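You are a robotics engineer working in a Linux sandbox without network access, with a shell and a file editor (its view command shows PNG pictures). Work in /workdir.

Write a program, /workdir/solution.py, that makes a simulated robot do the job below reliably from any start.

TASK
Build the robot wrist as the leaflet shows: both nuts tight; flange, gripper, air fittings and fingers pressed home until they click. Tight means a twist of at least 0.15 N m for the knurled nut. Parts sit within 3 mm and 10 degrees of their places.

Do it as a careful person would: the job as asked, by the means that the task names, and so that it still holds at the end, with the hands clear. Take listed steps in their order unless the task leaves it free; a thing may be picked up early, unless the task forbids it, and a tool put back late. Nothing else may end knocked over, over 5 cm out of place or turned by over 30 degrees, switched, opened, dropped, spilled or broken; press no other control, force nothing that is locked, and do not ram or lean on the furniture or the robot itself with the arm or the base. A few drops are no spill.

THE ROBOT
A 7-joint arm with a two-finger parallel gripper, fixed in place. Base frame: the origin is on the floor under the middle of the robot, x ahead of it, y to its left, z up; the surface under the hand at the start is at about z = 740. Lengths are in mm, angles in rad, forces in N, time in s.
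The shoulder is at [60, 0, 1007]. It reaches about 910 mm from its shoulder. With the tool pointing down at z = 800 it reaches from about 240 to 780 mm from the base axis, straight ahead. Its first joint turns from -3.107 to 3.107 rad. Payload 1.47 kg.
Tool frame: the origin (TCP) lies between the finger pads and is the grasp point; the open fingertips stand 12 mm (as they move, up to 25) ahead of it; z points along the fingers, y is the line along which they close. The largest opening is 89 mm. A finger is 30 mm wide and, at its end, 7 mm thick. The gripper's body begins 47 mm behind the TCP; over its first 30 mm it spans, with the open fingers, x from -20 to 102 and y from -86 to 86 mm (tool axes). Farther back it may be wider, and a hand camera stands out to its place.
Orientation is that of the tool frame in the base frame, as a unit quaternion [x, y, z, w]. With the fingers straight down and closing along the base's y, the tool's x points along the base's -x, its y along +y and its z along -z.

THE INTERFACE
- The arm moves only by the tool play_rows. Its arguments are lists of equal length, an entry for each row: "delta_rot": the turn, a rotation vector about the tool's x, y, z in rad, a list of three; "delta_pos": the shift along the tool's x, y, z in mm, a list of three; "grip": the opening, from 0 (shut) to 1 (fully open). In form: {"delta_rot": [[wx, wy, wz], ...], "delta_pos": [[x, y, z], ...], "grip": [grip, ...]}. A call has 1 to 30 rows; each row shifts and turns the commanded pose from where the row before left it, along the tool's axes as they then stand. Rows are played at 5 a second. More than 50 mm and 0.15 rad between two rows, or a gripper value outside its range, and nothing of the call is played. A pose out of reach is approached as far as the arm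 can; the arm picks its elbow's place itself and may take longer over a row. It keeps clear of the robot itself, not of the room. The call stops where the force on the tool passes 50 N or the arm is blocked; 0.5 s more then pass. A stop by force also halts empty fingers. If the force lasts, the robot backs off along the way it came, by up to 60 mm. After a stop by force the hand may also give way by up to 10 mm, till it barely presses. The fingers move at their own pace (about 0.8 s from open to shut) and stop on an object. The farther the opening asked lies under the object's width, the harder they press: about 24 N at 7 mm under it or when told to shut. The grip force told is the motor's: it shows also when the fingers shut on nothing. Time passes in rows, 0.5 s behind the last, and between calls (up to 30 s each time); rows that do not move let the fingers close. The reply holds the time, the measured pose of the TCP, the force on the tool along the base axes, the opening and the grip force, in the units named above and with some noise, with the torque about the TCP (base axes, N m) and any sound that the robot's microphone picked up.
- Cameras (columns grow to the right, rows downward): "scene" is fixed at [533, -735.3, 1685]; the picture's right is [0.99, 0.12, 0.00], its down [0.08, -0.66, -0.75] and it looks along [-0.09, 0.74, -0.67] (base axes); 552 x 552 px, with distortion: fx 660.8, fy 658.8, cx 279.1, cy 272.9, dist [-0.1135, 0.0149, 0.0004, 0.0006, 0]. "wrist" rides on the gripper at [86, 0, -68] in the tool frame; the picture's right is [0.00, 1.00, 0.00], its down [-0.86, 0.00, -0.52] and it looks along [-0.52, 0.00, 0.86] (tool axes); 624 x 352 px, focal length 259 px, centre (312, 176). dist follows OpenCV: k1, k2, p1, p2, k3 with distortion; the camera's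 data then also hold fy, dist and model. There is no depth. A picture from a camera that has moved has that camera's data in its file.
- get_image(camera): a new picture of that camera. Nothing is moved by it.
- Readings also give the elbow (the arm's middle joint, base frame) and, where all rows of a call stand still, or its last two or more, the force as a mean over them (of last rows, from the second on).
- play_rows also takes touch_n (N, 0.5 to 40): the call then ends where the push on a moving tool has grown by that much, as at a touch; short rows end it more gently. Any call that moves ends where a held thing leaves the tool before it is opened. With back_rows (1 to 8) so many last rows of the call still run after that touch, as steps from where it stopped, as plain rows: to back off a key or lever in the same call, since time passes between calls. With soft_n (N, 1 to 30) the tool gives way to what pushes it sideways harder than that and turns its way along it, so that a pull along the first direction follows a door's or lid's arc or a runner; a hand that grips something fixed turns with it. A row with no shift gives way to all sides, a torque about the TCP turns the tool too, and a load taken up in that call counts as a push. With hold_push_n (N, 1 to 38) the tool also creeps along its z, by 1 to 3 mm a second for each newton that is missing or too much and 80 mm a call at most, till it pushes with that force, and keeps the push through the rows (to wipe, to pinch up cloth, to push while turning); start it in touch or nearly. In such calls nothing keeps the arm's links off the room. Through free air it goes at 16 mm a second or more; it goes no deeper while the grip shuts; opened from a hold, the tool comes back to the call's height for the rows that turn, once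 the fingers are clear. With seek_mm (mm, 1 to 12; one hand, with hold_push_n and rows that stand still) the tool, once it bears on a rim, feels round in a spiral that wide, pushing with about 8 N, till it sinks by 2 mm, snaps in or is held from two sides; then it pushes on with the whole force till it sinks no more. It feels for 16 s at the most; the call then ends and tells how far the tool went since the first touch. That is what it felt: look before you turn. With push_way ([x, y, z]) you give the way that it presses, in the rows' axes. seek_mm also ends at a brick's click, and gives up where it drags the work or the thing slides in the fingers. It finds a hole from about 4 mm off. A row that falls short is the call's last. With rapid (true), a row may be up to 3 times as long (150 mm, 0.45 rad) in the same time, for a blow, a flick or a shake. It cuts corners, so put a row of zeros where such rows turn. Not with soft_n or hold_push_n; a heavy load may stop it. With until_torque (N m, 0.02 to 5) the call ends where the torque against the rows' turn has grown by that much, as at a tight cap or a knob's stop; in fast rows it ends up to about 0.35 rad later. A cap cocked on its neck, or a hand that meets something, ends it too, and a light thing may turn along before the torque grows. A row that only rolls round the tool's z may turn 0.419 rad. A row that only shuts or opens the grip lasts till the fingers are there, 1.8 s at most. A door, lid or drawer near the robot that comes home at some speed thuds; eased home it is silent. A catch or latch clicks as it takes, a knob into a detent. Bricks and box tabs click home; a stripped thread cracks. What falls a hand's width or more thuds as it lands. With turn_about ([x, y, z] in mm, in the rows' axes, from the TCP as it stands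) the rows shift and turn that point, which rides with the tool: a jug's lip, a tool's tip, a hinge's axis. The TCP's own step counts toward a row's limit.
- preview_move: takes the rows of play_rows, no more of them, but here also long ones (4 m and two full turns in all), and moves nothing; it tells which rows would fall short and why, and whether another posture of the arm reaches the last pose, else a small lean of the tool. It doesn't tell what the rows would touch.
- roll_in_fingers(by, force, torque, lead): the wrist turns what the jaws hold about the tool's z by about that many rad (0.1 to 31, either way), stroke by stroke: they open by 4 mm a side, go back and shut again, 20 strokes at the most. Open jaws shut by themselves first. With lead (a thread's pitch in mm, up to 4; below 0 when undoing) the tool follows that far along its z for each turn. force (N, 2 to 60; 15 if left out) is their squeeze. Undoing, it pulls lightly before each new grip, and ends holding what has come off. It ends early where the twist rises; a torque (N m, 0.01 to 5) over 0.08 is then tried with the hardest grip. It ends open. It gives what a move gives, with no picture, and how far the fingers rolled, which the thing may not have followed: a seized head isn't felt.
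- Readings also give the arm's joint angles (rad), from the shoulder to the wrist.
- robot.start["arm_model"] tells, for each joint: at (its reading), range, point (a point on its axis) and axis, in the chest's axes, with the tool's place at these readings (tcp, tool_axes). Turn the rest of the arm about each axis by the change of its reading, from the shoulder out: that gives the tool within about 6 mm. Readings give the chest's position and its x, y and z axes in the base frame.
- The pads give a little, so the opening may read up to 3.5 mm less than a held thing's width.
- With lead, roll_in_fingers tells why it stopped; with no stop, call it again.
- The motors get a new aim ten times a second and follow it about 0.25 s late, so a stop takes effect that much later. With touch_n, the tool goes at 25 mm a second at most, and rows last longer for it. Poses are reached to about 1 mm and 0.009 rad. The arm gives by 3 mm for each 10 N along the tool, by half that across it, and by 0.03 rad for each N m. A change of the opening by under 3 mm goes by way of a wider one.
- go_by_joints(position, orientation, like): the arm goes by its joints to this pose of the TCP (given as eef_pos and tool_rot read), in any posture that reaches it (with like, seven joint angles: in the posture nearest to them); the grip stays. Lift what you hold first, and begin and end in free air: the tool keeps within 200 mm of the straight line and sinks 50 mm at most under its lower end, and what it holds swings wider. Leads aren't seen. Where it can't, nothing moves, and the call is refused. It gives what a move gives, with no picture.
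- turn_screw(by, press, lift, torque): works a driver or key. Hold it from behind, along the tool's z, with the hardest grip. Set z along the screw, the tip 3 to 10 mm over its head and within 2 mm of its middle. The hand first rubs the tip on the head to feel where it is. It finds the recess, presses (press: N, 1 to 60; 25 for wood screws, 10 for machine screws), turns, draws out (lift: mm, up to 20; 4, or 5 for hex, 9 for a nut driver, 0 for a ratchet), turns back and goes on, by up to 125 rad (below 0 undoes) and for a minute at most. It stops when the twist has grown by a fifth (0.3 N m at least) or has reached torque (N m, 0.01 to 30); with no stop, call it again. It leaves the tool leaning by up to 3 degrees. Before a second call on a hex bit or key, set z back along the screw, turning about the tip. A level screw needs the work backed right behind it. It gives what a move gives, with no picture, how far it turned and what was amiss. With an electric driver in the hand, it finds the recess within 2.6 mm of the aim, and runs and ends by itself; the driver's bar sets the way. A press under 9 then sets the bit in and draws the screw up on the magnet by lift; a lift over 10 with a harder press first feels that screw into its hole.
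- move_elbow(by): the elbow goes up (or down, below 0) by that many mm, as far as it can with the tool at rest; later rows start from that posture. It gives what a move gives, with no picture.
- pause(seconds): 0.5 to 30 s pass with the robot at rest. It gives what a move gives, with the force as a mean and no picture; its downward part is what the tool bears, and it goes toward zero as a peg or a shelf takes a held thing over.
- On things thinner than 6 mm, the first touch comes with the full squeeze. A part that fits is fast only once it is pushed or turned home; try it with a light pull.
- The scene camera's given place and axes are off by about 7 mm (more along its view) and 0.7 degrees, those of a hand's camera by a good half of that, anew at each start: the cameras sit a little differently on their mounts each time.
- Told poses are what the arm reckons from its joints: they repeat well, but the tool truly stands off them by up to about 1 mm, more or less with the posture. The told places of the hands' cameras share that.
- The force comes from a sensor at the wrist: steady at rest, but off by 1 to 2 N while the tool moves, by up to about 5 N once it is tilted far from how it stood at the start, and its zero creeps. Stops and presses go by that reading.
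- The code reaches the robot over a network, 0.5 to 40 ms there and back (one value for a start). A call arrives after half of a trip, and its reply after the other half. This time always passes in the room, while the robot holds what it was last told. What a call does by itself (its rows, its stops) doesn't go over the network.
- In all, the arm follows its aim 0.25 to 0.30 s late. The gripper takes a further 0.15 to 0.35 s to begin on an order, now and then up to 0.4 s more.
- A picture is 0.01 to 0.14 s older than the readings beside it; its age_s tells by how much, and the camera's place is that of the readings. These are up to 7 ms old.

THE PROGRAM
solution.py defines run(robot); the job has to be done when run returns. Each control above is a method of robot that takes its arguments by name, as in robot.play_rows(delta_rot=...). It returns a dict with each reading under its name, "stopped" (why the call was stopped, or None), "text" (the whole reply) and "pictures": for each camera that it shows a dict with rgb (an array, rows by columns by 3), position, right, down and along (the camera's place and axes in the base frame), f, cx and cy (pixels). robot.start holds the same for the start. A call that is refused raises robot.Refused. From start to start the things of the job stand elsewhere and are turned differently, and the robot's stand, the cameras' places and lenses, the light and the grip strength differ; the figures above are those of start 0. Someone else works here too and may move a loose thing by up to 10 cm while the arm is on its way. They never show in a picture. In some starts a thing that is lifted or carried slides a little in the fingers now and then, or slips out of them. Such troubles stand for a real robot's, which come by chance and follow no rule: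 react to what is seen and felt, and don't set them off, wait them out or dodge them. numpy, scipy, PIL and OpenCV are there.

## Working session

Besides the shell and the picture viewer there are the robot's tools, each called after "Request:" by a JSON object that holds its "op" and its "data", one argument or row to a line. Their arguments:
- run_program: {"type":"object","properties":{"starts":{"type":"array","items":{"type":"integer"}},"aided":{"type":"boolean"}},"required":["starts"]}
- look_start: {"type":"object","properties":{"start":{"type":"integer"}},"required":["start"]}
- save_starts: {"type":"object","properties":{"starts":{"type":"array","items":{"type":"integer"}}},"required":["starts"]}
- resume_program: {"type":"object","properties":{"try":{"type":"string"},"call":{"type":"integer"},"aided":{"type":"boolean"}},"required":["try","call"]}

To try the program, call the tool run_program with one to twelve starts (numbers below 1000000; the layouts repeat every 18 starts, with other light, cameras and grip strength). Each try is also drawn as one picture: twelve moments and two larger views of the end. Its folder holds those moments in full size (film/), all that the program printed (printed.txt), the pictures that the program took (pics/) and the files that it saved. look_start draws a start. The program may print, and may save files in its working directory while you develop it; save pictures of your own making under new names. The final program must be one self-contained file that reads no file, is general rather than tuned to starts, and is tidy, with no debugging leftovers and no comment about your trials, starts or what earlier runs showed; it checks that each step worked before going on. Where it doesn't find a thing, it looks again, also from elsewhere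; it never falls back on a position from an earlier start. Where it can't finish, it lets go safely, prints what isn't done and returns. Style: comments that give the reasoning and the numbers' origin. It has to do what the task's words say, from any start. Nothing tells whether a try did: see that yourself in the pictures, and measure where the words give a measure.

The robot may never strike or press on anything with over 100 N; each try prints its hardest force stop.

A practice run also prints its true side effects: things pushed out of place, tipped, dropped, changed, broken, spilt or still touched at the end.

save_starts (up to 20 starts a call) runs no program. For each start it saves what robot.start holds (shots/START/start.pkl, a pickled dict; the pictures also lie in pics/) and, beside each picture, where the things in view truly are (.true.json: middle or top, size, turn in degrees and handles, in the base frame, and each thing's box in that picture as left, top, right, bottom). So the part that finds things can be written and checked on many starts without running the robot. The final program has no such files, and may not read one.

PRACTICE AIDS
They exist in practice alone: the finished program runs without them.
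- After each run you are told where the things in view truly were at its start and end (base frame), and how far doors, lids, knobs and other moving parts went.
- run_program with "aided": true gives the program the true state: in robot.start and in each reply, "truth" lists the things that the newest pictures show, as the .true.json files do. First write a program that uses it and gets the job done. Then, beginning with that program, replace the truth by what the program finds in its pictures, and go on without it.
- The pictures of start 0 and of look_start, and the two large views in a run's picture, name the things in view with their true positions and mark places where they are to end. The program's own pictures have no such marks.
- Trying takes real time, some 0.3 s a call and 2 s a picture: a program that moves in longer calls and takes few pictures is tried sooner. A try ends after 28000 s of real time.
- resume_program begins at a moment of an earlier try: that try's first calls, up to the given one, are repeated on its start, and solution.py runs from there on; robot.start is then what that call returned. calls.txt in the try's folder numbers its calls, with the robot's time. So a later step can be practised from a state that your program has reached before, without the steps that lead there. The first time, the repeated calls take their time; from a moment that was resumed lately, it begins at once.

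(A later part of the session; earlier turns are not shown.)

```bash
cd /workdir && sed -n 40,125p src/70_job.py; sed -n 612,762p src/70_job.py; cat tmp/e_flip.py; cat dev_tail.py | head -80
```

```text
        return [Thing(part.name, self.frame.pose @ part.pose) for part in self.built]

    def others(self, but=None):
        things = [self.frame, self.holder, self.rest, self.leaflet] + self.stack()
        return [thing for thing in things + self.loose + self.strays if thing is not but]

    def obstacles(self, but=None):
        tops = lids(solids_of([self.frame, self.holder]), but.pose[2, 3] if but else TABLE)
        return np.vstack([skin(solids_of(self.others(but)))] + tops + self.bumps)

    def in_hand(self):
        return self.held and Thing(self.held.name, self.arm.tool @ inv(self.grip), self.held.kind)

    # -- getting about

    def aloft(self, tool, margin=HEADWAY):
        """The pose raised till hand and load pass so far over the wrist as it stands."""
        top = max([TABLE + ROD_TOP] + [solid[:, 2].max() for solid in solids_of(self.stack())])
        points = [(-15, 0, 25), (15, 0, 25), (104, 0, -47)]
        if self.held:
            points += list(apply(inv(self.grip), np.vstack(self.held.kind.solids)) + [0, 0, HANG - HEADWAY])
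        return within_reach(shifted(tool, z=max(0, top + margin - apply(tool, points)[:, 2].min())))

    def cruising(self, tool):
        """A pose near that one from which the arm may swing: high, nearly upright and drawn in.

        A swing can sink by 50 mm, and the hand needs 110 mm to roll before the leaflet.
        """
        lean = np.clip(lean_of(tool), -20 * DEG, 20 * DEG)
        tool = self.aloft(pointing_down(*tool[:3, 3], yaw_of(tool), lean), 65)
        points = skin(solids_of([self.leaflet]))
        high = points[points[:, 2] > tool[2, 3] - 110]
        limit = np.hypot(*(high[:, :2] - SHOULDER[:2]).T).min(initial=2000) - 110
        excess, b = max(0, np.hypot(*(tool[:2, 3] - SHOULDER[:2])) - limit), bearing_of(tool)
        return shifted(tool, -excess * np.cos(b), -excess * np.sin(b))

    def rise(self):
        aim, up = self.arm.aim, self.aloft(self.arm.aim)
        self.arm.move(within_reach(shifted(aim, z=min(50, up[2, 3] - aim[2, 3]))), up, self.cruising(up))

    def travel(self, tool):
        """Up, over and down to the pose."""
        over = self.aloft(tool)
        self.rise()
        self.arm.swing(self.cruising(over))
        self.arm.move(over, within_reach(shifted(tool, z=min(40, over[2, 3] - tool[2, 3]))), tool)

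    def glide(self, tool):
        """Low over the table to the pose, at the 0.1 m/s or so at which a dropped part stays near."""
        arm, outline = self.arm, hand_outline([self.arm.opening, self.arm.grip])
        if self.held:
            outline = np.vstack([outline, apply(inv(self.grip), skin(self.held.kind.solids))])
        route = low_route(arm.aim, tool, outline, self.obstacles(), self.table)
        lifted = at_height(arm.aim, min(route[0][2, 3], arm.aim[2, 3] + 30))
        log("      route", len(route), np.array([T[2, 3] - TABLE for T in route]).round().astype(int)[::3])
        arm.move(within_reach(lifted), *route, tool, halts=0)

    def freed(self, tool):
        """The pose, raised till the open hand has room there."""
        points = self.obstacles()
        while clearance(within_reach(tool), [OPEN], points) < 12 and tool[2, 3] < 1050:
            tool = shifted(tool, z=10)
        return within_reach(tool)

    def vantage(self, thing, like):
        """A pose, turned like the given one, with the camera almost straight over a thing."""
        lean = lean_of(like)
        points = np.vstack(thing.solids())
        tool = like.copy()
        tool[2, 3] = points[:, 2].max() + 38 + 15 * abs(np.sin(lean))
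        eye = apply(tool, CAMERA)
        # Straight down is at the picture's upper edge, so the camera stands a little beyond.
        out = pose(yaw=yaw_of(like))[:2, 0]
        beyond = 14 + np.ptp(points[:, :2] @ out) / 2 - (eye[2] - points[:, 2].max()) * np.sin(lean)
        tool[:2, 3] += points[:, :2].mean(0) + out * beyond - eye[:2]
        return self.freed(tool)

    def look_round(self, spot, height):
        """Pictures of a spot from four sides, with the open hand so high over it."""
        self.arm.grip, views = OPEN, []
        for roll in np.radians([135, 45, -45, -135]) * np.copysign(1, roll_of(self.arm.aim)):
            tool = pointing_down(*spot[:2, 3], TABLE + height, bearing_of(spot) - roll)
            self.travel(self.freed(tool))
            views.append(self.look())
        return views

            self.built.pop()
        found, share = locate(view, part.kind, self.frame.pose @ part.pose, 2, 8 * DEG)
        off = inv(self.frame.pose @ part.pose) @ found
        log("   fitted", off, share, "latched", arm.latched)
        show(view, part.kind, found)
        if part.name in ("tool flange", "gripper body") and share > 0.5:
            part.pose = part.pose @ pose(yaw=yaw_of(off))
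        return share > 0.4 and apart(off, pose()) < 3

    def press(self, part, firmly=False):
        """Touches the part with the fingertips, and presses it if it stands high or if told to.

        Gives how high over its seat it stands then.
        """
        arm, kind = self.arm, part.kind
        seat, opening = self.frame.pose @ part.pose, min(14, 0.55 * kind.width) * kind.pierced
        points = self.obstacles()
        tools = [seat @ pointing_down(0, 0, kind.height + tip_length(opening), yaw)
                 for yaw in np.arange(0, 360, 180 if kind.turns else 30) * DEG]
        tool = min(tools, key=lambda T: (awkwardness(T, 20, [opening], points), abs(roll_of(T))))
        arm.move(self.aloft(arm.aim))
        arm.grip = opening
        self.travel(shifted(tool, z=min(kind.lead, 25) + 6))
        if arm.feel(TOUCH, (shifted(tool, z=-4), 1.5)) and (firmly or arm.tool[2, 3] > tool[2, 3] + SEATED):
            self.push(FIRM)
        log("   pressed", arm.tool[:3, 3] - tool[:3, 3], arm.latched)
        height = arm.tool[2, 3] - tool[2, 3]
        arm.move(within_reach(shifted(arm.aim, z=20)))  # undoing a push takes about 1 mm for each N
        return height

    def all_latched(self, part):
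        """Whether all catches hold. One that doesn't may be the twin's, so that is pressed again."""
        for other in self.built:
            if other.name == part.name and self.unlatched(part.kind):
                self.press(other, firmly=True)
        return not self.unlatched(part.kind)

    def tighten(self):
        """Screws the last nut down till the twist rises, and feels that it is on the plate."""
        nut = self.built.pop()
        try:
            for _ in range(3):
                thing = Thing(nut.name, self.frame.pose @ nut.pose)
                grip = pointing_down(0, 0, 3 + tip_length(nut.kind.width), 0)
                self.come_down(best_landing(nut.kind, grip, thing.pose, self.obstacles())[1],
                               thing, nut.kind.width)
                tight = self.roll()
                nut.pose[2, 3] = 96
                height = self.press(nut)
                if tight and abs(height) < 1:
                    return
                nut.pose[2, 3] += np.clip(height, 0, THREAD)
            raise Trouble("it doesn't come tight on the plate")
        finally:
            self.built.append(nut)

    def roll(self):
        """Turns the nut between the fingers. True once it resists with the twist asked for."""
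        arm, axis = self.arm, self.arm.aim.copy()
        # Six turns take three calls.
        for _ in range(4):
            stopped = arm.call("roll_in_fingers", by=31, force=15, torque=TIGHT, lead=1.0) or ""
            arm.grip = arm.opening
            log("   roll", arm.reply["t"], arm.tool[:3, 3] - axis[:3, 3], arm.opening, extra(arm.reply))
            arm.lift_elbow()  # it drifts from stroke to stroke
            slipped = re.search(r"at about ([\d.]+) N m", stopped)
            if "torque asked" in stopped or slipped and float(slipped[1]) > 0.17:
                return True
            arm.move(pointing_down(*axis[:2, 3], arm.aim[2, 3], yaw_of(arm.aim)))
        return False

    # -- one step after the other

    def add(self, name, x, y, z):
        """Fits a part, or finishes fitting one that was left at its seat."""
        part = Thing(name, pose(yaw=self.twist) @ pose(x, y, z))
        if not self.charted:
            self.survey()
        thing = None if self.offered else self.find(name)
        for _ in range(3):
            if thing:
                self.fetch(thing, self.frame.pose @ part.pose, self.offered)
                felt = self.put(part.pose)
                if self.looks_fitted(part) and felt:
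                    break
            height, seat = self.press(part, self.unlatched(part.kind)), self.frame.pose @ part.pose
            if abs(height) < SEATED and self.all_latched(part):
                break
            self.offered = height > -SEATED
            thing = (Thing(name, shifted(seat, z=height), ground=seat[2, 3] + part.kind.sunk)
                     if self.offered else self.find(name))
        else:
            raise Trouble("it doesn't go home")
        self.offered, self.mishap, self.bumps, self.refuted = False, None, [], []
        self.built.append(part)
        if name in ("tool flange", "gripper body"):
            self.twist = yaw_of(part.pose)

    def let_go(self):
        """Sets down what the hand still holds, and opens the fingers."""
        if self.holding():
            self.offered = False
            self.stow()
        else:
            self.release(8)

    def persist(self, name, action, *arguments):
        """Does something; if that goes wrong, lets go, looks round and tries again."""
        for attempt in range(ATTEMPTS):
            try:
                if attempt:
                    self.arm.lift_elbow()
                    self.let_go()
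                return action(*arguments)
            except Trouble as why:
                print(f"{name}: {why}")
                log("TROUBLE", name, why, self.arm.tool, self.arm.reply["t"])
                self.charted = False
                if self.held and not self.holding():
                    self.mishap = self.arm.tool
        raise Trouble(f"the {name} could not be fitted")

    def step(self, name, *place):
        self.persist(name, self.add, name, *place)
        if name == "knurled nut":
            if SKIP_NUTS: return  # dev
            self.persist(name, self.tighten)

    def withdraw(self):
        """Leaves the empty hand high over the table's front, clear of everything."""
        self.let_go()
        self.rise()
        if self.frame:
            inward = pose(yaw=bearing_of(self.arm.aim))[:2, 0] * -80
            self.arm.move(shifted(self.arm.aim, *inward))


def run(robot):
    job, steps = Job(robot), list(STEPS)
    try:
        while steps:
            job.step(*steps[0])
            steps.pop(0)
    except (Trouble, robot.Refused) as why:
        print(f"Stopped: {why}. Not done: {', '.join(step[0] for step in steps)}.")
    try:
        job.withdraw()
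    except (Trouble, robot.Refused) as why:
        print(f"The hand could not be taken clear: {why}.")
    if not steps:
        print("The wrist is built.")
def run(robot):
    t0=_time.time(); job=Job(_Robot(robot)); arm=job.arm
    fr=[t['centre'] for t in robot.start['truth'] if t['name']=='wrist frame']
    near=fr and np.hypot(fr[0][0]-360,fr[0][1]-236)<30
    try:
        if near:
            real=abs(fr[0][0]-360)>8
            T=pointing_down(312,236,905,bearing_of(pose(312,236)))
            if real: T=pointing_down(194,318,905,bearing_of(pose(194,318)))
            arm.swing(shifted(T,z=80)); arm.move(T); arm.lift_elbow()
            if real: T=pointing_down(194,318,740+40+25,yaw_of(T)); arm.grip=30; arm.move(T,step=10)
            for k in range(4):
                if _time.time()-t0>330: break
                arm.grip=20
                try:
                    s=arm.call('roll_in_fingers',by=31,force=15,torque=TIGHT,lead=0.01)
                    log('roll',arm.reply['t'],s,arm.tool,roll_of(arm.tool)/DEG,arm.reply['elbow'],arm.reply['joint angles'],'wall %.0f'%(_time.time()-t0))
                except robot.Refused as e: log('refused',e)
                if not real:
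                    for j in range(4):
                        for goal,st in ((-2.6,0.4),(2.6,0.25)):
                            r=roll_of(arm.aim); n=int(abs(goal-r)/st)+1
                            arm.play([pointing_down(312,236,905,bearing_of(T)-x) for x in np.linspace(r,goal,n+1)[1:]])
                    log('emul',arm.reply['t'],arm.tool,arm.reply['elbow'],arm.reply['joint angles'])
                if k%2: arm.lift_elbow()
            arm.lift_elbow(); arm.grip=40
            log('down',arm.call('move_elbow',by=-260),arm.reply['elbow'],arm.tool,arm.reply['joint angles'],arm.reply['t'],arm.reply['text'][-200:])
            arm.lift_elbow(); arm.lift_elbow(); arm.move(shifted(arm.aim,z=60)); log('up',arm.tool)
        else:
            job.survey(); _save(job,0)
            nut=min([t for t in job.loose if t.name=='knurled nut'],key=lambda t:apart(t.pose,pose()))
            job.loose=[t for t in job.loose if t is nut or t.name!='knurled nut']+[Thing('ball bearing',t.pose) for t in job.loose if t is not nut and t.name=='knurled nut']
            nut.moved=True; free=job.examine(nut); nut.kind=KINDS[nut.name].stances[-1]
            for k in range(9):
                log('TURN',k,'stance',KINDS[nut.name].stances.index(nut.kind),'free',free,nut.pose,'wall %.0f'%(_time.time()-t0))
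                if k and not nut.kind.fall and free: nut.kind=KINDS[nut.name].stances[-1]; log('UPRIGHT; again')
                if _time.time()-t0>480: break
                job.turn_over(nut,free); free=job.examine(nut)
    except Exception:
        log('FAILED',_tb.format_exc())
    raise RuntimeError('practice build')

# ===== development tail =====
import pickle as _pk, os as _os, time as _time, traceback as _tb, copy as _copy
np.set_printoptions(precision=2,suppress=True,linewidth=200)
def _fmt(a):
    if isinstance(a,np.ndarray) and a.shape==(4,4):
        return '<%.2f %.2f %.2f | %.1f %.1f %.1f>'%(*a[:3,3],*(rotvec_of(a)/DEG))
    if isinstance(a,(float,np.floating)): return '%.2f'%a
    return str(a)
_LOG=['log.txt']
def log(*a): print(*[_fmt(x) for x in a],file=open(_LOG[0],'a'))
_STD={'stopped','text','t','eef_pos','tool_rot','force','ft_torque','opening','grasp_force','joint angles','elbow','chest position','chest axes','truth','pictures',"joints allow a turn about the tool's z of",'mean force'}
def extra(r): return {k:(v[:70] if isinstance(v,str) else v) for k,v in r.items() if k not in _STD or (k=='stopped' and v) if not k.startswith('stopped in')}
_shown=[]
def show(view,kind,T):
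    uv=view.project(apply(T,view.edges(kind,T)[:,:3])); c=(uv.min(0)+uv.max(0))/2; r=np.ptp(uv,axis=0).max()/2+14; s=80/r
    im=cv2.warpAffine(view.rgb[:,:,::-1],np.array([[s,0,80-s*c[0]],[0,s,80-s*c[1]]]),(160,160),flags=cv2.INTER_CUBIC)
    im=(255*(im/255.)**.7).astype(np.uint8)
    for q in ((uv-c)*s+80)[::2]: cv2.circle(im,(int(q[0]*16),int(q[1]*16)),10,(255,0,255),-1,cv2.LINE_AA,4)
    cv2.putText(im,str(_R[0].n if _R else ''),(2,12),0,.4,(0,255,255))
    _shown.append(im); ims=_shown+[im*0]*(-len(_shown)%12)
    cv2.imwrite('shown.png',np.vstack([np.hstack(ims[i:i+12]) for i in range(0,len(ims),12)]))
def log_stock(job,chart,name=None):
    im=np.dstack([60*chart.top+150*chart.taken()]*3).astype(np.uint8); im[(chart.top>0)&~np.any([l.open for l in chart.layers],0)]=(80,0,0)
    for f in job.loose+job.strays+[job.frame,job.holder,job.rest,job.leaflet]:
        if not f: continue
        for s in f.solids()[:2]: cv2.polylines(im,[cv2.convexHull(chart.cell(s).round().astype(np.int32))],1,(255,0,255) if f in job.strays else (0,0,255))
        cv2.putText(im,'%s%.0f'%(f.name.split()[0][:2]+f.name.split()[-1][0],getattr(f,'share',0)*100),tuple(chart.cell(f.pose[:3,3]).astype(int)+[4,-4]),0,.33,(0,255,0))
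    job.chart_im=im
    if _R: cv2.imwrite('chart%d.png'%job.sweeps,im)
    miss=[s[0] for s in STEPS[len(job.built):]]
    for t in job.loose: miss.remove(t.name)
    job.miss=miss
    log('STOCK missing',miss,'strays',[t.name for t in job.strays],'moved',[(t.name,KINDS[t.name].stances.index(t.kind),t.pose[:2,3].round()) for t in job.loose if t.moved],'least %.2f'%min([getattr(t,'share',1) for t in job.loose]+[1]),'cpu %.0f'%_time.process_time())
def draw_thing(view,thing,size=160):
    P=[view.project(s) for s in thing.solids()]; uv=np.vstack(P); c=(uv.min(0)+uv.max(0))/2; r=np.ptp(uv,axis=0).max()/2+14; s=size/2/r
    im=cv2.warpAffine(view.rgb[:,:,::-1],np.array([[s,0,size/2-s*c[0]],[0,s,size/2-s*c[1]]]),(size,size),flags=cv2.INTER_CUBIC)
    im=(255*(im/255.)**.7).astype(np.uint8)
    for p in P: cv2.polylines(im,[np.int32(cv2.convexHull(np.float32((p-c)*s+size/2))*16)],1,(255,0,255),1,cv2.LINE_AA,4)
    return im
def log_examined(job,found,views,spot,known,what):
    M=sorted(find_stray.matches,key=lambda m:-m[0])[:4]
    log('   '+what,found and found.name,found and found.pose,'off',found and apart(found.pose,spot),['s%d z%.0f %.0f/%.2f'%(KINDS[m[2].name].stances.index(m[2].kind),m[2].ground-TABLE,*m[:2]) for m in M],'cpu %.0f'%_time.process_time())
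    if not found: return
    tr=[t for t in getattr(job.arm.robot,'truths',{}).get(found.name,[]) if np.hypot(*(np.array(t['centre'][:2])-spot[:2,3]))<(170 if what=='searched' else 40)]
    for t in tr: log('      true',t['name'],apply(inv(found.pose),t['centre']),'z',t['centre'][2]-TABLE,'yaw',t['yaw'],'tilt',t['tilt'])
    if not _R: return
    _pk.dump(dict(views=[{k:v for k,v in vars(w).items() if k!='tones'} for w in views],name=found.name,spot=spot,others=known,truth=tr,what=what),open('exam%04d.pkl'%_R[0].n,'wb'))
    for v in views[:3]:
        im=draw_thing(v,found); cv2.putText(im,what[0].upper()+'%d'%_R[0].n,(2,12),0,.4,(0,255,255)); _shown.append(im)
    ims=_shown+[im*0]*(-len(_shown)%12)
    cv2.imwrite('shown.png',np.vstack([np.hstack(ims[i:i+12]) for i in range(0,len(ims),12)]))
_R=[]; SKIP_NUTS=False
class _Robot:
    def __init__(s,robot,n=0): s.r=robot; s.n=n; s.Refused=robot.Refused; s.start=robot.start; s.last_truth=[]; s.truths={}; _R[:]=[s]
    def __getattr__(s,name):
        def f(**k):
            s.n+=1; d=getattr(s.r,name)(**k)
            if 'truth' in d:
                s.last_truth=d['truth']
                if name=='get_image': s.truths.update({t['name']:[u for u in d['truth'] if u['name']==t['name']] for t in d['truth']})
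            if d.get('heard'): log('      [heard %d]'%s.n,d['heard'])
            if d.get('stopped') and 'touch_n' not in k and 'hold_push_n' not in k and name!='roll_in_fingers': log('      [stopped %d]'%s.n,d['stopped'])
            return d
        return f
def _save(job,k):
    ids={}
    def enc(b):
        if isinstance(b,Thing): return ('T',id(b),b.name,b.pose,KINDS[b.name].stances.index(b.kind),b.ground,b.moved)
        if isinstance(b,list) and b and isinstance(b[0],Thing): return ('L',[enc(t) for t in b])
        return ('B',vars(b)) if isinstance(b,Table) else ('V',b)
    d={a:enc(b) for a,b in vars(job).items() if a not in('arm','views','chart_im','overviews')}
    _pk.dump(dict(n=job.arm.robot.n,k=k,job=d,arm={a:b for a,b in vars(job.arm).items() if a not in('robot','reply')},reply={a:b for a,b in job.arm.reply.items() if a!='pictures'}),open('state%02d.pkl'%k,'wb'))
def _load(robot,path):
    s=_pk.load(open(path,'rb')); r=_Robot(robot,s['n']); r.start=s['reply']; job=Job(r); ids={}
    def dec(e):
        if e[0]=='T' and len(e)==2: return Thing(*e[1])
        if e[0]=='T': return ids.setdefault(e[1],Thing(e[2],e[3],KINDS[e[2]].stances[e[4] or 0],*e[5:7]))
        return [dec(x) if x[0]=='T' else Thing(*x) for x in e[1]] if e[0]=='L' else Table(**e[1]) if e[0]=='B' else e[1]
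    for a,e in s['job'].items(): setattr(job,a,dec(e))
```

```bash
cd /workdir && ls runs/037_start131; sed -n 290,325p runs/037_start131/calls.txt | cut -c1-400; tail -60 runs/037_start131/printed.txt | cut -c1-300; grep -n "elbow\|ROLL\|roll" runs/038_start113/log.txt | cut -c1-300 | head -30
```

```text
calls.txt
film
film.png
pics
printed.txt
solution.py
290 786.6 s play_rows
291 790.7 s play_rows
292 799.2 s play_rows
293 800.3 s play_rows
294 801.5 s play_rows
295 802.9 s play_rows
296 802.9 s get_image
297 806.0 s play_rows
298 807.9 s play_rows
299 872.1 s roll_in_fingers
300 873.0 s play_rows
301 933.0 s roll_in_fingers
302 934.0 s play_rows
303 995.9 s roll_in_fingers
304 996.9 s play_rows
305 1038.8 s roll_in_fingers
306 1040.1 s play_rows
307 1042.1 s play_rows
308 1042.9 s play_rows
309 1043.7 s play_rows
310 1045.1 s play_rows
311 1045.8 s play_rows
312 1046.6 s play_rows
313 1048.2 s play_rows
314 1049.6 s play_rows
315 1050.4 s play_rows
316 1051.1 s play_rows
317 1052.1 s play_rows
318 1053.6 s play_rows
319 1054.3 s play_rows
320 1055.1 s play_rows
321 1056.2 s play_rows
322 1057.6 s play_rows
323 1058.4 s play_rows
324 1059.2 s play_rows
325 1060.3 s play_rows
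knurled nut: the arm stopped on its way: stopped in row 2: the arm was blocked (forearm on the robot's body); the commanded pose is now the measured one
knurled nut: the arm stopped on its way: stopped in row 1: the arm was blocked (forearm on the robot's body); the commanded pose is now the measured one
knurled nut: the arm stopped on its way: it fell short
knurled nut: the arm stopped on its way: it fell short
knurled nut: the arm stopped on its way: it fell short
knurled nut: the arm stopped on its way: it fell short
knurled nut: the arm stopped on its way: it fell short
knurled nut: the arm stopped on its way: it fell short
Stopped: the knurled nut could not be fitted. Not done: knurled nut, tool flange, gripper body, air fitting, air fitting, gripper finger, gripper finger.
The hand could not be taken clear: the arm stopped on its way: it fell short.
1:   elbow [22.0, -29.7, 1300.9] sag -0.27 [0.714, -0.342, 0.035, 2.574, 0.017, 0.909, -0.016]
2:roll 8.00 the jaws are shut, and hold nothing <312.20 235.60 904.60 | -167.3 -66.2 -0.0> -0.13 [22.2, -30.9, 1301.1] [0.716, -0.342, 0.035, 2.574, 0.017, 0.909, -0.016] wall 7
4:roll 41.30 the jaws are shut, and hold nothing <311.80 235.90 905.20 | 107.9 -143.9 -0.0> 149.39 [-8.0, 3.1, 1297.0] [0.3, -0.377, 0.44, 2.569, 0.197, 0.929, 2.447] wall 42
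6:   elbow [-9.9, 5.0, 1295.9] sag 4.78 [0.271, -0.382, 0.469, 2.569, 0.211, 0.929, 2.429]
7:roll 76.10 the jaws are shut, and hold nothing <311.80 236.70 905.00 | -108.4 143.5 -0.2> 149.08 [-9.9, 5.0, 1295.9] [0.271, -0.382, 0.469, 2.569, 0.211, 0.927, 2.429] wall 77
9:roll 110.50 the jaws are shut, and hold nothing <312.10 235.60 905.40 | 108.2 -143.7 0.2> 149.07 [-10.0, 4.9, 1295.9] [0.269, -0.382, 0.469, 2.567, 0.211, 0.93, 2.431] wall 110
11:   elbow [-10.9, 5.0, 1296.0] sag 4.44 [0.271, -0.387, 0.468, 2.574, 0.215, 0.923, 2.431]
12:   elbow [-10.9, 5.0, 1296.0] sag 4.44 [0.271, -0.387, 0.468, 2.574, 0.215, 0.923, 2.431]
14:elbow: [-102.9, 152.0, 1204.9]
18:   elbow [-102.9, 152.0, 1204.9] sag 95.68 [-0.536, -0.908, 1.136, 2.51, 0.85, 1.264, 1.909]
20:   elbow [-10.9, 6.1, 1296.0] sag 4.52 [0.26, -0.387, 0.478, 2.573, 0.22, 0.927, 2.424]
```

View /workdir/runs/037_start131/film.png

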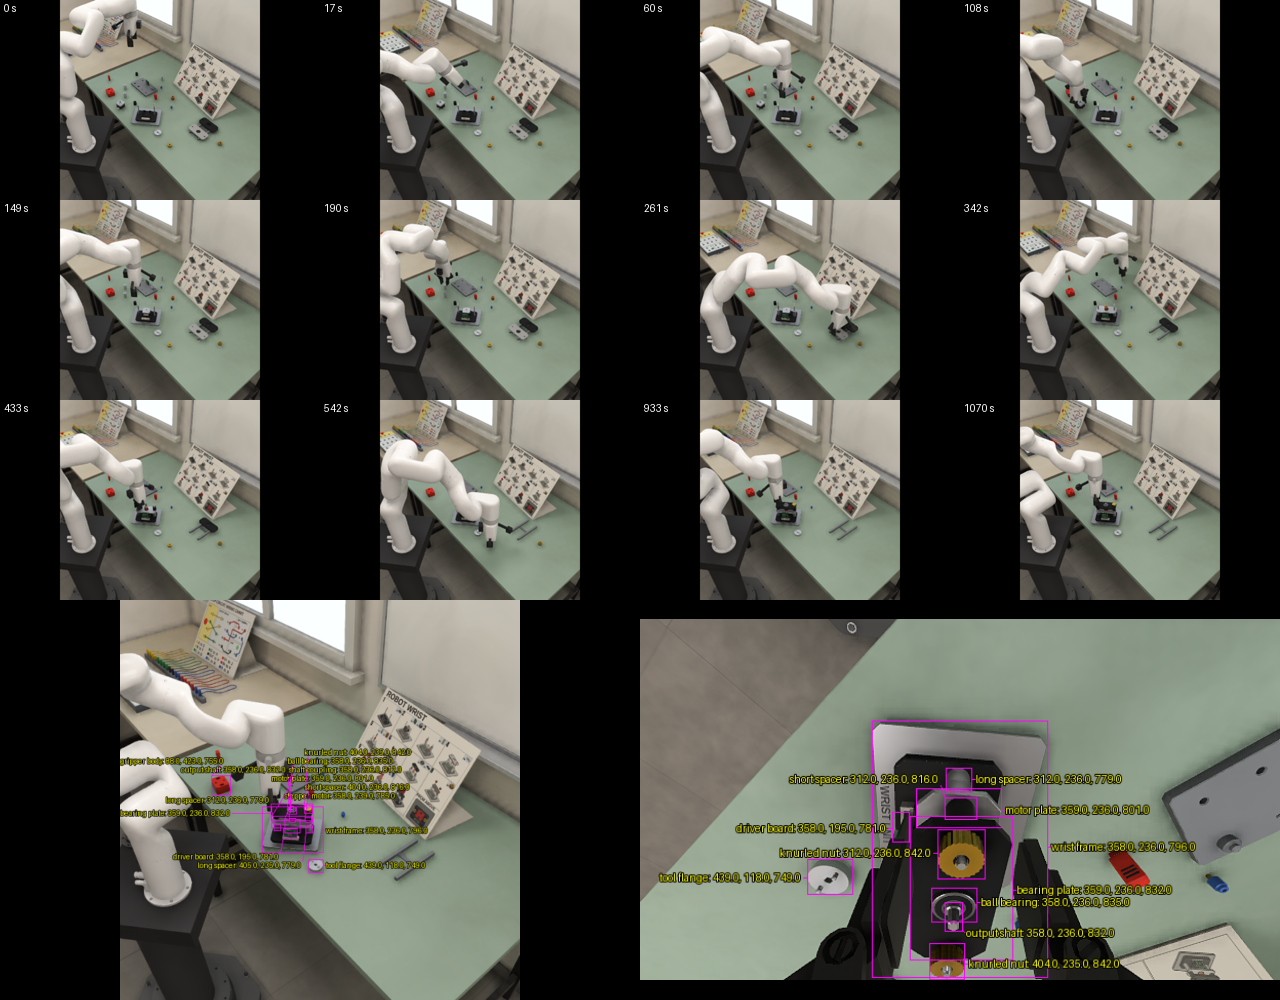

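```bash
cd /workdir && ls runs/037_start131/film runs/037_start131/pics | tail -30; cat runs/038_start113/log.txt | cut -c1-260; python3 - <<'E'
import pickle,glob
p=sorted(glob.glob('shots/*/start.pkl'))[0]
d=pickle.load(open(p,'rb'));print(d['arm_model']); print(d.keys())
E
ls runs | tail -60 | tr '\n' ' '; grep -l "roll " runs/*/log.txt | tail -30
```

```text
232_wrist.json
232_wrist.png
237_wrist.json
237_wrist.png
245_wrist.json
245_wrist.png
249_wrist.json
249_wrist.png
254_wrist.json
254_wrist.png
262_wrist.json
262_wrist.png
266_wrist.json
266_wrist.png
272_wrist.json
272_wrist.png
281_wrist.json
281_wrist.png
293_wrist.json
293_wrist.png
299_wrist.json
299_wrist.png
305_wrist.json
305_wrist.png
325_wrist.json
325_wrist.png
331_wrist.json
331_wrist.png
339_wrist.json
339_wrist.png
   elbow [22.0, -29.7, 1300.9] sag -0.27 [0.714, -0.342, 0.035, 2.574, 0.017, 0.909, -0.016]
roll 8.00 the jaws are shut, and hold nothing <312.20 235.60 904.60 | -167.3 -66.2 -0.0> -0.13 [22.2, -30.9, 1301.1] [0.716, -0.342, 0.035, 2.574, 0.017, 0.909, -0.016] wall 7
emul 38.60 <311.70 236.00 905.30 | 107.9 -143.9 -0.0> [-8.0, 3.1, 1297.0] [0.3, -0.377, 0.442, 2.569, 0.197, 0.929, 2.447]
roll 41.30 the jaws are shut, and hold nothing <311.80 235.90 905.20 | 107.9 -143.9 -0.0> 149.39 [-8.0, 3.1, 1297.0] [0.3, -0.377, 0.44, 2.569, 0.197, 0.929, 2.447] wall 42
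emul 73.40 <311.70 236.60 905.00 | 108.5 -143.6 -0.0> [-9.9, 5.0, 1295.9] [0.271, -0.382, 0.469, 2.569, 0.211, 0.929, 2.429]
   elbow [-9.9, 5.0, 1295.9] sag 4.78 [0.271, -0.382, 0.469, 2.569, 0.211, 0.929, 2.429]
roll 76.10 the jaws are shut, and hold nothing <311.80 236.70 905.00 | -108.4 143.5 -0.2> 149.08 [-9.9, 5.0, 1295.9] [0.271, -0.382, 0.469, 2.569, 0.211, 0.927, 2.429] wall 77
emul 108.20 <312.10 235.60 905.40 | 108.3 -143.6 0.2> [-10.0, 4.9, 1295.9] [0.269, -0.382, 0.469, 2.567, 0.211, 0.93, 2.429]
roll 110.50 the jaws are shut, and hold nothing <312.10 235.60 905.40 | 108.2 -143.7 0.2> 149.07 [-10.0, 4.9, 1295.9] [0.269, -0.382, 0.469, 2.567, 0.211, 0.93, 2.431] wall 110
emul 142.60 <311.90 235.60 904.90 | -107.9 143.8 0.0> [-10.9, 5.0, 1296.0] [0.271, -0.387, 0.468, 2.574, 0.215, 0.923, 2.431]
   elbow [-10.9, 5.0, 1296.0] sag 4.44 [0.271, -0.387, 0.468, 2.574, 0.215, 0.923, 2.431]
   elbow [-10.9, 5.0, 1296.0] sag 4.44 [0.271, -0.387, 0.468, 2.574, 0.215, 0.923, 2.431]
down None [-102.9, 152.0, 1204.9] <311.60 236.00 904.20 | -108.2 143.7 0.2> [-0.536, -0.908, 1.136, 2.51, 0.85, 1.264, 1.909] 144.10 5, 1.264, 1.909]
elbow: [-102.9, 152.0, 1204.9]
out of reach, approached as far as the arm can: row 1
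chest position: [0.1, 0.0, 1006.8]
chest axes: [[1.0, 0.0, 0.0], [0.0, 1.0, 0.0], [0.0, 0.0, 1.0]]
   elbow [-102.9, 152.0, 1204.9] sag 95.68 [-0.536, -0.908, 1.136, 2.51, 0.85, 1.264, 1.909]
   lifted [-10.9, 6.1, 1296.0] <311.60 235.80 904.70 | -108.2 143.7 0.0> 145.70 {}
   elbow [-10.9, 6.1, 1296.0] sag 4.52 [0.26, -0.387, 0.478, 2.573, 0.22, 0.927, 2.424]
up <311.70 235.90 964.90 | -108.2 143.6 0.0>
{'at': [1.1383, -0.52849, -0.46862, 1.98758, -0.23195, 1.63241, -2.43002], 'range': [[-3.05433, 3.05433], [-2.02458, 2.05949], [-3.05433, 3.05433], [-0.05236, 3.15905], [-3.05433, 3.05433], [-1.65806, 3.10669], [-3.05433, 3.05433]], 'point': [[60.0, 0.0, 0.0], [60.0, 0.0, 0.0], [-1.9, -134.2, 253.0], [36.6, -107.4, 276.6], [303.4, 99.5, 373.1], [303.4, 99.5, 373.1], [361.1, 149.0, 276.2]], 'axis': [[0.0, 0.0, 1.0], [-0.908, 0.4191, 0.0], [-0.2113, -0.4579, 0.8635], [-0.6466, 0.728, 0.2278], [0.7558, 0.6519, 0.0619], [-0.653, 0.7573, -0.0018], [0.0014, -0.0011, -1.0]], 'slides': [False, False, False, False, False, False, False], 'tcp': [361.3, 148.8, 126.4], 'tool_axes': [[-1.0, 0.0, -0.0014], [0.0, 1.0, -0.0011], [0.0014, -0.0011, -1.0]]}
dict_keys(['stopped', 'text', 't', 'eef_pos', 'tool_rot', 'force', 'ft_torque', 'opening', 'grasp_force', 'joint angles', 'elbow', 'chest position', 'chest axes', 'pictures', 'arm_model'])
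027_start38 027_start39 027_start40 027_start41 027_start42 027_start45 028_start38 029_start41 030_start38 031_start38 032_start43 032_start44 032_start46 033_start100 033_start101 033_start102 033_start103 033_start104 033_start105 033_start106 033_start107 033_start108 033_start109 033_start110 033_start111 034_start108 034_start110 034_start32 035_start112 035_start113 035_start114 035_start115 035_start116 035_start117 035_start118 035_start119 035_start120 035_start121 035_start122 035_start123 036_start118 037_start125 037_start126 037_start127 037_start128 037_start129 037_start130 037_start131 037_start132 037_start133 037_start134 037_start135 037_start136 038_start112 038_start113 038_start114 038_start121 038_start122 038_start123 038_start125 runs/026_start7/log.txt
runs/027_start32/log.txt
runs/027_start33/log.txt
runs/027_start34/log.txt
runs/027_start35/log.txt
runs/027_start36/log.txt
runs/027_start37/log.txt
runs/027_start38/log.txt
runs/027_start39/log.txt
runs/027_start40/log.txt
runs/027_start41/log.txt
runs/027_start42/log.txt
runs/027_start45/log.txt
runs/028_start38/log.txt
runs/029_start41/log.txt
runs/030_start38/log.txt
runs/032_start43/log.txt
runs/032_start44/log.txt
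runs/032_start46/log.txt
runs/034_start108/log.txt
runs/034_start110/log.txt
runs/034_start32/log.txt
runs/036_start118/log.txt
runs/038_start112/log.txt
runs/038_start113/log.txt
runs/038_start114/log.txt
runs/038_start121/log.txt
runs/038_start122/log.txt
runs/038_start123/log.txt
runs/038_start125/log.txt
```

```bash
cd /workdir && ls runs/037_start131/film; python3 - <<'E'
import cv2,glob,numpy as np,json
f=sorted(glob.glob('runs/037_start131/film/*.png'))
ims=[cv2.imread(x) for x in f]
print([(x[-30:],i.shape) for x,i in zip(f,ims)])
sc=[i for i in ims if i.shape[0]==i.shape[1]]
cv2.imwrite('tmp/v.png',np.hstack(sc[-4:-1] if len(sc)>12 else sc[-3:]))
for p in sorted(glob.glob('runs/037_start131/pics/*.json'))[-4:]:
    print(p,json.load(open(p)))
E
```

```text
00_0s.png
01_17s.png
02_60s.png
03_108s.png
04_149s.png
05_190s.png
06_261s.png
07_342s.png
08_433s.png
09_542s.png
10_933s.png
11_1070s.png
[('ns/037_start131/film/00_0s.png', (400, 640, 3)), ('s/037_start131/film/01_17s.png', (400, 640, 3)), ('s/037_start131/film/02_60s.png', (400, 640, 3)), ('/037_start131/film/03_108s.png', (400, 640, 3)), ('/037_start131/film/04_149s.png', (400, 640, 3)), ('/037_start131/film/05_190s.png', (400, 640, 3)), ('/037_start131/film/06_261s.png', (400, 640, 3)), ('/037_start131/film/07_342s.png', (400, 640, 3)), ('/037_start131/film/08_433s.png', (400, 640, 3)), ('/037_start131/film/09_542s.png', (400, 640, 3)), ('/037_start131/film/10_933s.png', (400, 640, 3)), ('037_start131/film/11_1070s.png', (400, 640, 3))]Traceback (most recent call last):
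  File "<stdin>", line 6, in <module>
    return _nx.concatenate(arrs, 1, dtype=dtype, casting=casting)
           ~~~~~~~~~~~~~~~^^^^^^^^^^^^^^^^^^^^^^^^^^^^^^^^^^^^^^^
ValueError: need at least one array to concatenate
```

View /workdir/tmp/v.png

```text
The path /workdir/tmp/v.png does not exist. Please provide a valid path.
```

```bash
cd /workdir && python3 - <<'E'
import cv2,glob,numpy as np,json
f=sorted(glob.glob('runs/037_start131/film/*.png'))
ims=[cv2.resize(cv2.imread(x)[:,120:520],None,fx=1.3,fy=1.3) for x in (f[8],f[10],f[11])]
cv2.imwrite('tmp/v.png',np.hstack(ims))
for p in sorted(glob.glob('runs/037_start131/pics/*.json'))[-3:]:
    print(p,json.load(open(p)))
E
ls runs/037_start131/pics | grep scene; grep -h "roll \|elbow" runs/034_start32/log.txt runs/036_start118/log.txt | cut -c1-250 | head
```

```text
runs/037_start131/pics/325_wrist.json {'position': [798.1, 78.6, 858.9], 'right': [0.1051, -0.9945, -0.0043], 'down': [-0.8519, -0.0922, 0.5156], 'along': [-0.5132, -0.0505, -0.8568], 'f': 259.0, 'cx': 312.0, 'cy': 176.0, 'age_s': 0.03}
runs/037_start131/pics/331_wrist.json {'position': [341.0, 268.6, 972.5], 'right': [0.7713, -0.6365, -0.0018], 'down': [-0.5451, -0.6621, 0.5143], 'along': [-0.3286, -0.3957, -0.8576], 'f': 259.0, 'cx': 312.0, 'cy': 176.0, 'age_s': 0.032}
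runs/037_start131/pics/339_wrist.json {'position': [329.2, 255.1, 965.5], 'right': [0.772, -0.6356, 0.0075], 'down': [-0.5504, -0.6627, 0.5078], 'along': [-0.3178, -0.3962, -0.8614], 'f': 259.0, 'cx': 312.0, 'cy': 176.0, 'age_s': 0.038}
000_scene.json
000_scene.png
001_scene.json
001_scene.png
   grip: lean 0.00 -0.00 roll -98.46 gape 16.00 room 50.00
   grip: lean 0.00 -0.00 roll -60.40 gape 16.00 room 24.30
   grip: lean 0.00 -0.00 roll 0.00 gape 16.00 room 35.06
   grip: lean 0.00 -0.00 roll 0.00 gape 16.00 room 50.00
   grip: lean 0.00 -0.00 roll -7.29 gape 16.00 room 14.18
   grip: lean 0.00 -0.00 roll 89.38 gape 16.00 room 24.30
   grip: lean -8.00 -0.00 roll -134.94 gape 16.00 room 23.72
   grip: lean 0.00 -0.00 roll -15.00 gape 16.00 room 14.13
   grip: lean 0.00 -0.00 roll 34.34 gape 16.00 room 8.52
   grip: lean 0.00 -0.00 roll 75.00 gape 16.00 room 17.98
```

View /workdir/tmp/v.png

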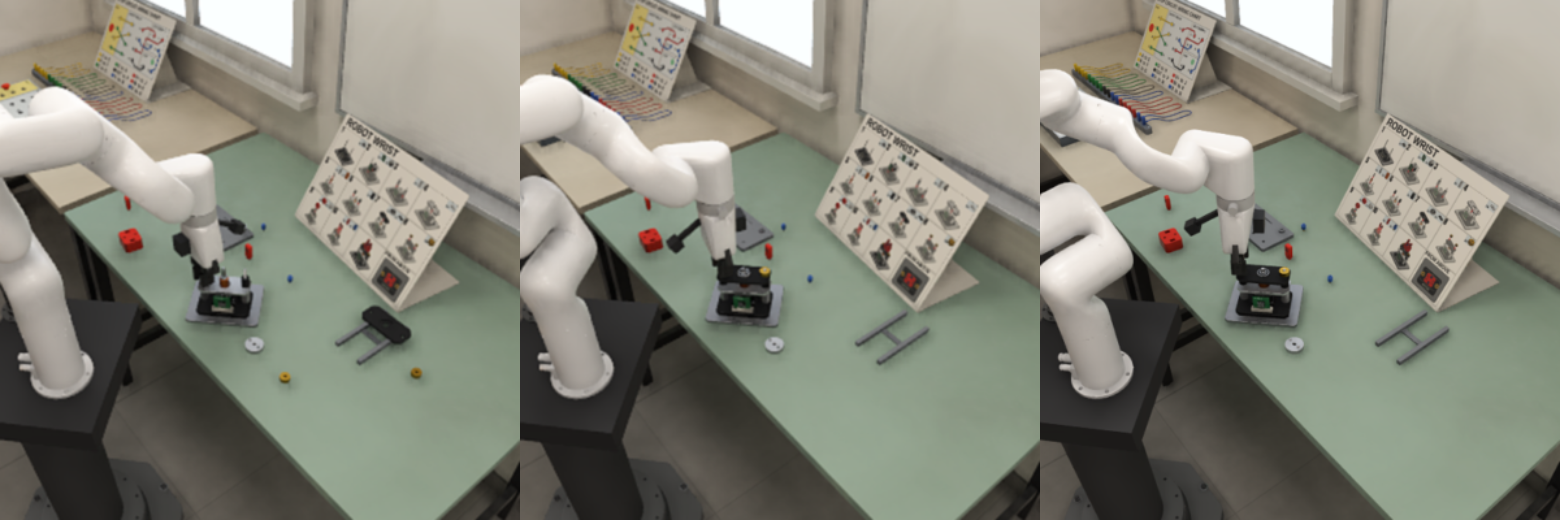

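```bash
cd /workdir && cat runs/038_start125/log.txt | cut -c1-260; grep -h "   roll " runs/0[23]*/log.txt | cut -c1-330 | tail -12; grep -n "def come_down" -A42 src/70_job.py; grep -n "def best_landing" -A25 src/60_plan.py; grep -n "def awkwardness" -A22 src/60_plan.py
```

```text
   elbow [40.1, -44.1, 1301.0] sag -0.30 [1.155, -0.342, 0.017, 2.573, 0.007, 0.913, -0.003]
roll 68.70 None <194.20 316.80 805.30 | 123.3 -131.1 -0.0> 160.53 [47.1, 31.1, 1303.0] [0.515, -0.126, 0.677, 2.69, 0.15, 0.553, 2.693] wall 84
roll 127.80 None <194.10 315.70 805.40 | 122.8 -131.6 -0.2> 160.96 [40.1, 32.1, 1302.0] [0.408, -0.143, 0.789, 2.693, 0.195, 0.557, 2.665] wall 156
   elbow [40.1, 32.1, 1302.0] sag 1.91 [0.408, -0.143, 0.789, 2.693, 0.195, 0.557, 2.665]
roll 187.10 None <193.40 315.20 805.70 | 97.4 -151.4 0.7> -178.44 [33.2, 35.1, 1301.0] [0.309, -0.162, 0.899, 2.691, 0.225, 0.567, 3.007] wall 227
roll 256.70 None <194.90 315.60 805.90 | 97.3 -150.8 0.7> -178.81 [39.1, 35.0, 1302.1] [0.319, -0.145, 0.876, 2.677, 0.202, 0.581, 3.014] wall 309
   elbow [39.1, 35.0, 1302.1] sag 1.66 [0.319, -0.145, 0.876, 2.677, 0.202, 0.581, 3.014]
   elbow [39.1, 35.0, 1302.1] sag 1.66 [0.319, -0.145, 0.876, 2.677, 0.202, 0.581, 3.014]
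down None [-66.0, 78.9, 1265.0] <194.40 315.10 805.50 | 97.3 -150.8 0.7> [-0.199, -0.518, 1.442, 2.632, 0.784, 0.768, 2.588] 258.10 84, 0.768, 2.588]
elbow: [-66.0, 78.9, 1265.0]
out of reach, approached as far as the arm can: row 1
chest position: [-0.1, 0.0, 1007.0]
chest axes: [[1.0, 0.0, 0.0], [0.0, 1.0, 0.0], [0.0, 0.0, 1.0]]
   elbow [-66.0, 78.9, 1265.0] sag 38.78 [-0.199, -0.518, 1.442, 2.632, 0.784, 0.768, 2.588]
   lifted [22.1, 41.0, 1299.0] <194.60 315.00 805.70 | 97.3 -150.8 0.7> 259.30 {}
   elbow [22.1, 41.0, 1299.0] sag 4.79 [0.138, -0.194, 1.072, 2.676, 0.304, 0.593, 2.939]
up <194.10 315.60 866.10 | 97.3 -150.8 0.7>
   roll 632.80 [ 0.1  -0.73 -2.93] 32.80 {'fingers rolled': 18.326, 'strokes': 7}
   roll 694.70 [ 0.3  -0.13 -4.63] 32.80 {'fingers rolled': 15.708, 'strokes': 6}
   roll 728.70 [ 0.8  -0.73 -5.53] 32.80 {'stopped': 'the twist at the wrist rose to the torque asked for', 'fingers rolled': 3.578, 'strokes': 4}
   roll 833.80 [ 0.41  0.58 -1.53] 32.80 {'fingers rolled': 18.5, 'strokes': 7}
   roll 895.20 [-0.49 -0.22 -2.93] 32.80 {'fingers rolled': 15.708, 'strokes': 6}
   roll 929.90 [-0.29  0.58 -3.73] 32.30 {'stopped': 'the twist at the wrist rose to the torque asked for', 'fingers rolled': 3.578, 'strokes': 4}
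   roll 615.50 [ 0.04  0.25 -1.73] 33.90 {'fingers rolled': 18.675, 'strokes': 7}
   roll 677.10 [ 0.44  0.45 -4.13] 32.80 {'fingers rolled': 15.708, 'strokes': 6}
   roll 712.00 [ 0.14  0.45 -5.03] 32.80 {'stopped': 'the twist at the wrist rose to the torque asked for', 'fingers rolled': 3.578, 'strokes': 4}
   roll 821.80 [-0.51  0.07 -3.13] 32.80 {'fingers rolled': 19.024, 'strokes': 7}
   roll 883.30 [-0.31  0.07 -4.03] 32.80 {'fingers rolled': 15.359, 'strokes': 6}
   roll 917.30 [-0.61  0.17 -5.03] 33.60 {'stopped': 'the twist at the wrist rose to the torque asked for', 'fingers rolled': 3.578, 'strokes': 4}
354:    def come_down(self, tool, thing, span):
355-        """Brings the open fingers down around a part that is so wide."""
356-        arm, points = self.arm, self.obstacles(but=thing)
357-        arm.grip = min(OPEN, span + next((gape for gape in GAPES if clearance(
358-            shifted(tool, z=3), [span + gape], points) > 4.5), GAPES[-1]))
359-        log("   grip: lean", lean_of(tool) / DEG, tilt_of(tool) / DEG, "roll", roll_of(tool) / DEG, "gape", arm.grip - span, "room", clearance(tool, (span, arm.grip), points))
360-        tips = apply(tool, hand_points([arm.grip]))[:, 2].min()
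361-        self.glide(within_reach(shifted(tool, z=np.vstack(thing.solids())[:, 2].max() + 8 - tips)))
362-        if arm.feel(TOUCH, (tool, 3)) and arm.missed(tool) > 1.5:
363-            self.bumps.append(apply(arm.tool, [(0, side * (arm.grip / 2 + 8), 25) for side in SIDES]))
364-            raise Trouble("the fingers met something on their way down")
365-
366-    def take(self, thing, tool, least=None, most=None, slack=2):
367-        """Grips a thing. Its size between the pads is known, or in that range. They centre it."""
368-        arm, span = self.arm, thing.kind.span(inv(thing.pose) @ tool)
369-        least, most = least or span, most or span
370-        self.come_down(tool, thing, most)
371-        if thing.kind.lies:
372-            # A lying part is low, so the fingers feel for the ground and stay just over it.
373-            arm.feel(TOUCH, (shifted(tool, z=-4), 0.7))
374-            log("   ground", arm.tool[:3, 3] - tool[:3, 3], arm.force)
375-            arm.move(at_height(tool, arm.tool[2, 3] + 1))
376-        arm.fingers(0)
377-        log("   gripped", arm.opening, arm.reply["grasp_force"], arm.force, inv(tool) @ arm.tool)
378-        # The pads give by up to 3.5 mm.
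379-        if not max(0.6, least - 3.5) < arm.opening < most + slack:
380-            self.refute(thing, f"the fingers shut to {arm.opening} mm")
381-        part = inv(arm.tool) @ thing.pose
382-        part[1, 3] -= apply(part, [0, 0, thing.kind.height / 2])[1]
383-        self.held, self.grip, self.mishap = thing, inv(part), None
384-        self.loose = [other for other in self.loose if other is not thing]
385-        self.on_holder.pop(thing.name, None)
386-
387-    def holding(self):
388-        """Shut on nothing, the fingers read 0."""
389-        return self.held is not None and self.arm.opening > 0.6
390-
391-    def release(self, by=LET_GO):
392-        self.held = None
393-        self.arm.fingers(self.arm.opening + by)
394-
395-    # -- setting down, and righting what has fallen
396-
99:def best_landing(kind, grip, seat, points):
100-    """The cheapest of the tool poses that bring a held part to its seat, with its cost.
101-
102-    The fingers had better not open toward a near twin: a push from the side undoes a catch.
103-    """
104-    count, short, span = kind.turns or 24, short_of_seat(kind, grip), kind.span(grip)
105-    tools = [seat @ pose(yaw=2 * np.pi * k / count) @ grip for k in range(count)]
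106-    costs = [awkwardness(shifted(tool, z=short), kind.lead + SLIDE, (span, span + LET_GO), points)
107-             + 10 * kind.crowded * abs(tool[:3, 1] @ seat[:3, 1]) for tool in tools]
108-    return min(costs), tools[int(np.argmin(costs))]
109-
110-
111-def best_grip(thing, seat, points):
112-    """The grip that leaves most room where the thing stands and at its seat; None if none does.
113-
114-    The hand leans only as far as the arm's reach makes it. Without a seat the part is just
115-    to be fetched: the pads need not meet its flats, and in a tight spot they may take it
116-    with their edge, or higher up.
117-    """
118-    kind, plate = thing.kind, thing.name in PLATES
119-    lean = kind.fall.lean if kind.fall else 0
120-    yaws = np.arange(24) * np.pi / 12 + bearing_of(thing.pose) - yaw_of(thing.pose)
121-    if kind.length:
122-        yaws = np.r_[np.arange(4) * np.pi / 2, [] if seat is not None or plate or kind.fall else yaws]
123-    shifts = [(0, 0)] if seat is not None else [(x, z) for z in (0, 5, 10) for x in (0, 10, -10)]
124-    best = (np.inf, None)
80:def awkwardness(tool, headroom, openings, points):
81-    """The cost of working in this pose and up to headroom over it; infinite if it can't be."""
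82-    reach = min(spare_reach(shifted(tool, z=h)) for h in (0, headroom))
83-    if reach < 3 or max(openings) > OPEN:
84-        return np.inf
85-    if abs(roll_of(tool)) > ROLL_LIMIT or elbow_up(tool)[5] < BEND_LIMIT:
86-        return np.inf
87-    room = clearance(tool, openings, points)
88-    if room < 0.5:
89-        return np.inf
90-    return 40 / (1 + min(room, 20)) + 0.3 * roll_of(tool) ** 2
91-
92-
93-def short_of_seat(kind, grip):
94-    """How far over its seat a part is let go, so that the fingertips miss the seat's rim."""
95-    tips = apply(grip, [(x, 0, tip_length(kind.span(grip))) for x in (-15, 15)])[:, 2].min()
96-    return max(0.0, kind.sunk + 1 - tips)
97-
98-
99-def best_landing(kind, grip, seat, points):
100-    """The cheapest of the tool poses that bring a held part to its seat, with its cost.
101-
102-    The fingers had better not open toward a near twin: a push from the side undoes a catch.
```

```bash
cd /workdir && cat > tmp/proj.py <<'E'
import json,pickle,glob,numpy as np,cv2
from scipy.spatial.transform import Rotation as R
from scipy.optimize import least_squares
c=json.load(open('runs/037_start131/pics/000_scene.json')); print(c)
m=pickle.load(open(sorted(glob.glob('shots/*/start.pkl'))[0],'rb'))['arm_model']
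def fk(q):
    T=np.eye(4); P=[]
    for a,p,ax,qi in zip(m['at'],m['point'],m['axis'],q):
        P.append((T@np.r_[p,1])[:3]+[0,0,1007]); ax=np.array(ax)/np.linalg.norm(ax)
        M=np.eye(4); M[:3,:3]=R.from_rotvec(ax*(qi-a)).as_matrix(); M[:3,3]=p-M[:3,:3]@p; T=T@M
    P.append((T@np.r_[m['tcp'],1])[:3]+[0,0,1007]); return np.array(P),T[:3,:3]@np.array(m['tool_axes']).T
def proj(P):
    d=P-c['position']; x=d@c['right']/(d@c['along']); y=d@c['down']/(d@c['along']); r=x*x+y*y; k=1+c['dist'][0]*r+c['dist'][1]*r*r
    return np.c_[x*k*c['f']+c['cx'],y*k*c['fy']+c['cy']]
f=sorted(glob.glob('runs/037_start131/film/*.png')); out=[]
for im,z in ((f[10],862),(f[11],875)):
    im=cv2.resize(cv2.imread(im)[:,120:520],(552,552)); im=cv2.copyMakeBorder(im,0,0,150,0,0)
    q=np.array([0.27,-.38,.47,2.57,.2,.93,2.4])
    for q1,col in ((0.75,(0,255,0)),(0.27,(0,255,255)),(-0.2,(0,128,255)),(-0.6,(0,0,255)),(-1.0,(255,0,255)),(-1.3,(255,0,0))):
        def e(v):
            P,A=fk(np.r_[q1,v,2.4]); return np.r_[P[-1]-[312,236,z],300*A[:2,2]]
        s=least_squares(e,q[1:6]); q=np.r_[q1,s.x,2.4]; P,_=fk(q); print(z,q.round(2),P[3].round(),'%.2f'%s.cost)
        cv2.polylines(im,[np.int32(proj(P)+[150,0])],0,col,1,cv2.LINE_AA)
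    out.append(cv2.resize(im[:400,:480],None,fx=1.6,fy=1.6))
cv2.imwrite('tmp/v.png',np.hstack(out))
E
python3 tmp/proj.py
```

```text
{'position': [564.2, -740.6, 1727.5], 'right': [0.9934, 0.1146, 0.0], 'down': [0.0748, -0.6484, -0.7576], 'along': [-0.0868, 0.7526, -0.6527], 'f': 660.8, 'cx': 279.1, 'cy': 272.9, 'fy': 658.8, 'dist': [-0.1135, 0.0149, 0.0004, 0.0006, 0], 'model': 'radial', 'age_s': 0.067}
862 [ 0.75 -0.25  0.    2.64  0.    0.76  2.4 ] [  43.  -15. 1304.] 0.00
862 [ 0.27 -0.29  0.49  2.63  0.19  0.77  2.4 ] [  17.   14. 1301.] 0.00
862 [-0.2  -0.43  0.96  2.61  0.47  0.84  2.4 ] [ -24.   61. 1286.] 0.00
862 [-0.6  -0.93  1.28  2.55  0.97  1.19  2.4 ] [ -98.  169. 1194.] 0.00
862 [-1.   -1.99  1.12  2.49  1.48  2.17  2.4 ] [-50. 259. 909.] 0.00
862 [-1.3  -2.36  0.85  2.49  1.69  2.58  2.4 ] [ 36. 233. 823.] 0.00
875 [ 0.75 -0.28  0.    2.62  0.    0.81  2.4 ] [  37.  -21. 1303.] 0.00
875 [ 0.27 -0.32  0.48  2.62  0.2   0.82  2.4 ] [   8.   11. 1300.] 0.00
875 [-0.2  -0.47  0.95  2.6   0.49  0.9   2.4 ] [ -35.   63. 1282.] 0.00
875 [-0.6  -0.97  1.24  2.54  0.96  1.25  2.4 ] [-103.  171. 1188.] 0.00
875 [-1.   -1.92  1.1   2.47  1.43  2.14  2.4 ] [-54. 263. 928.] 0.00
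875 [-1.3  -2.3   0.83  2.47  1.62  2.55  2.4 ] [ 33. 244. 838.] 0.00
```

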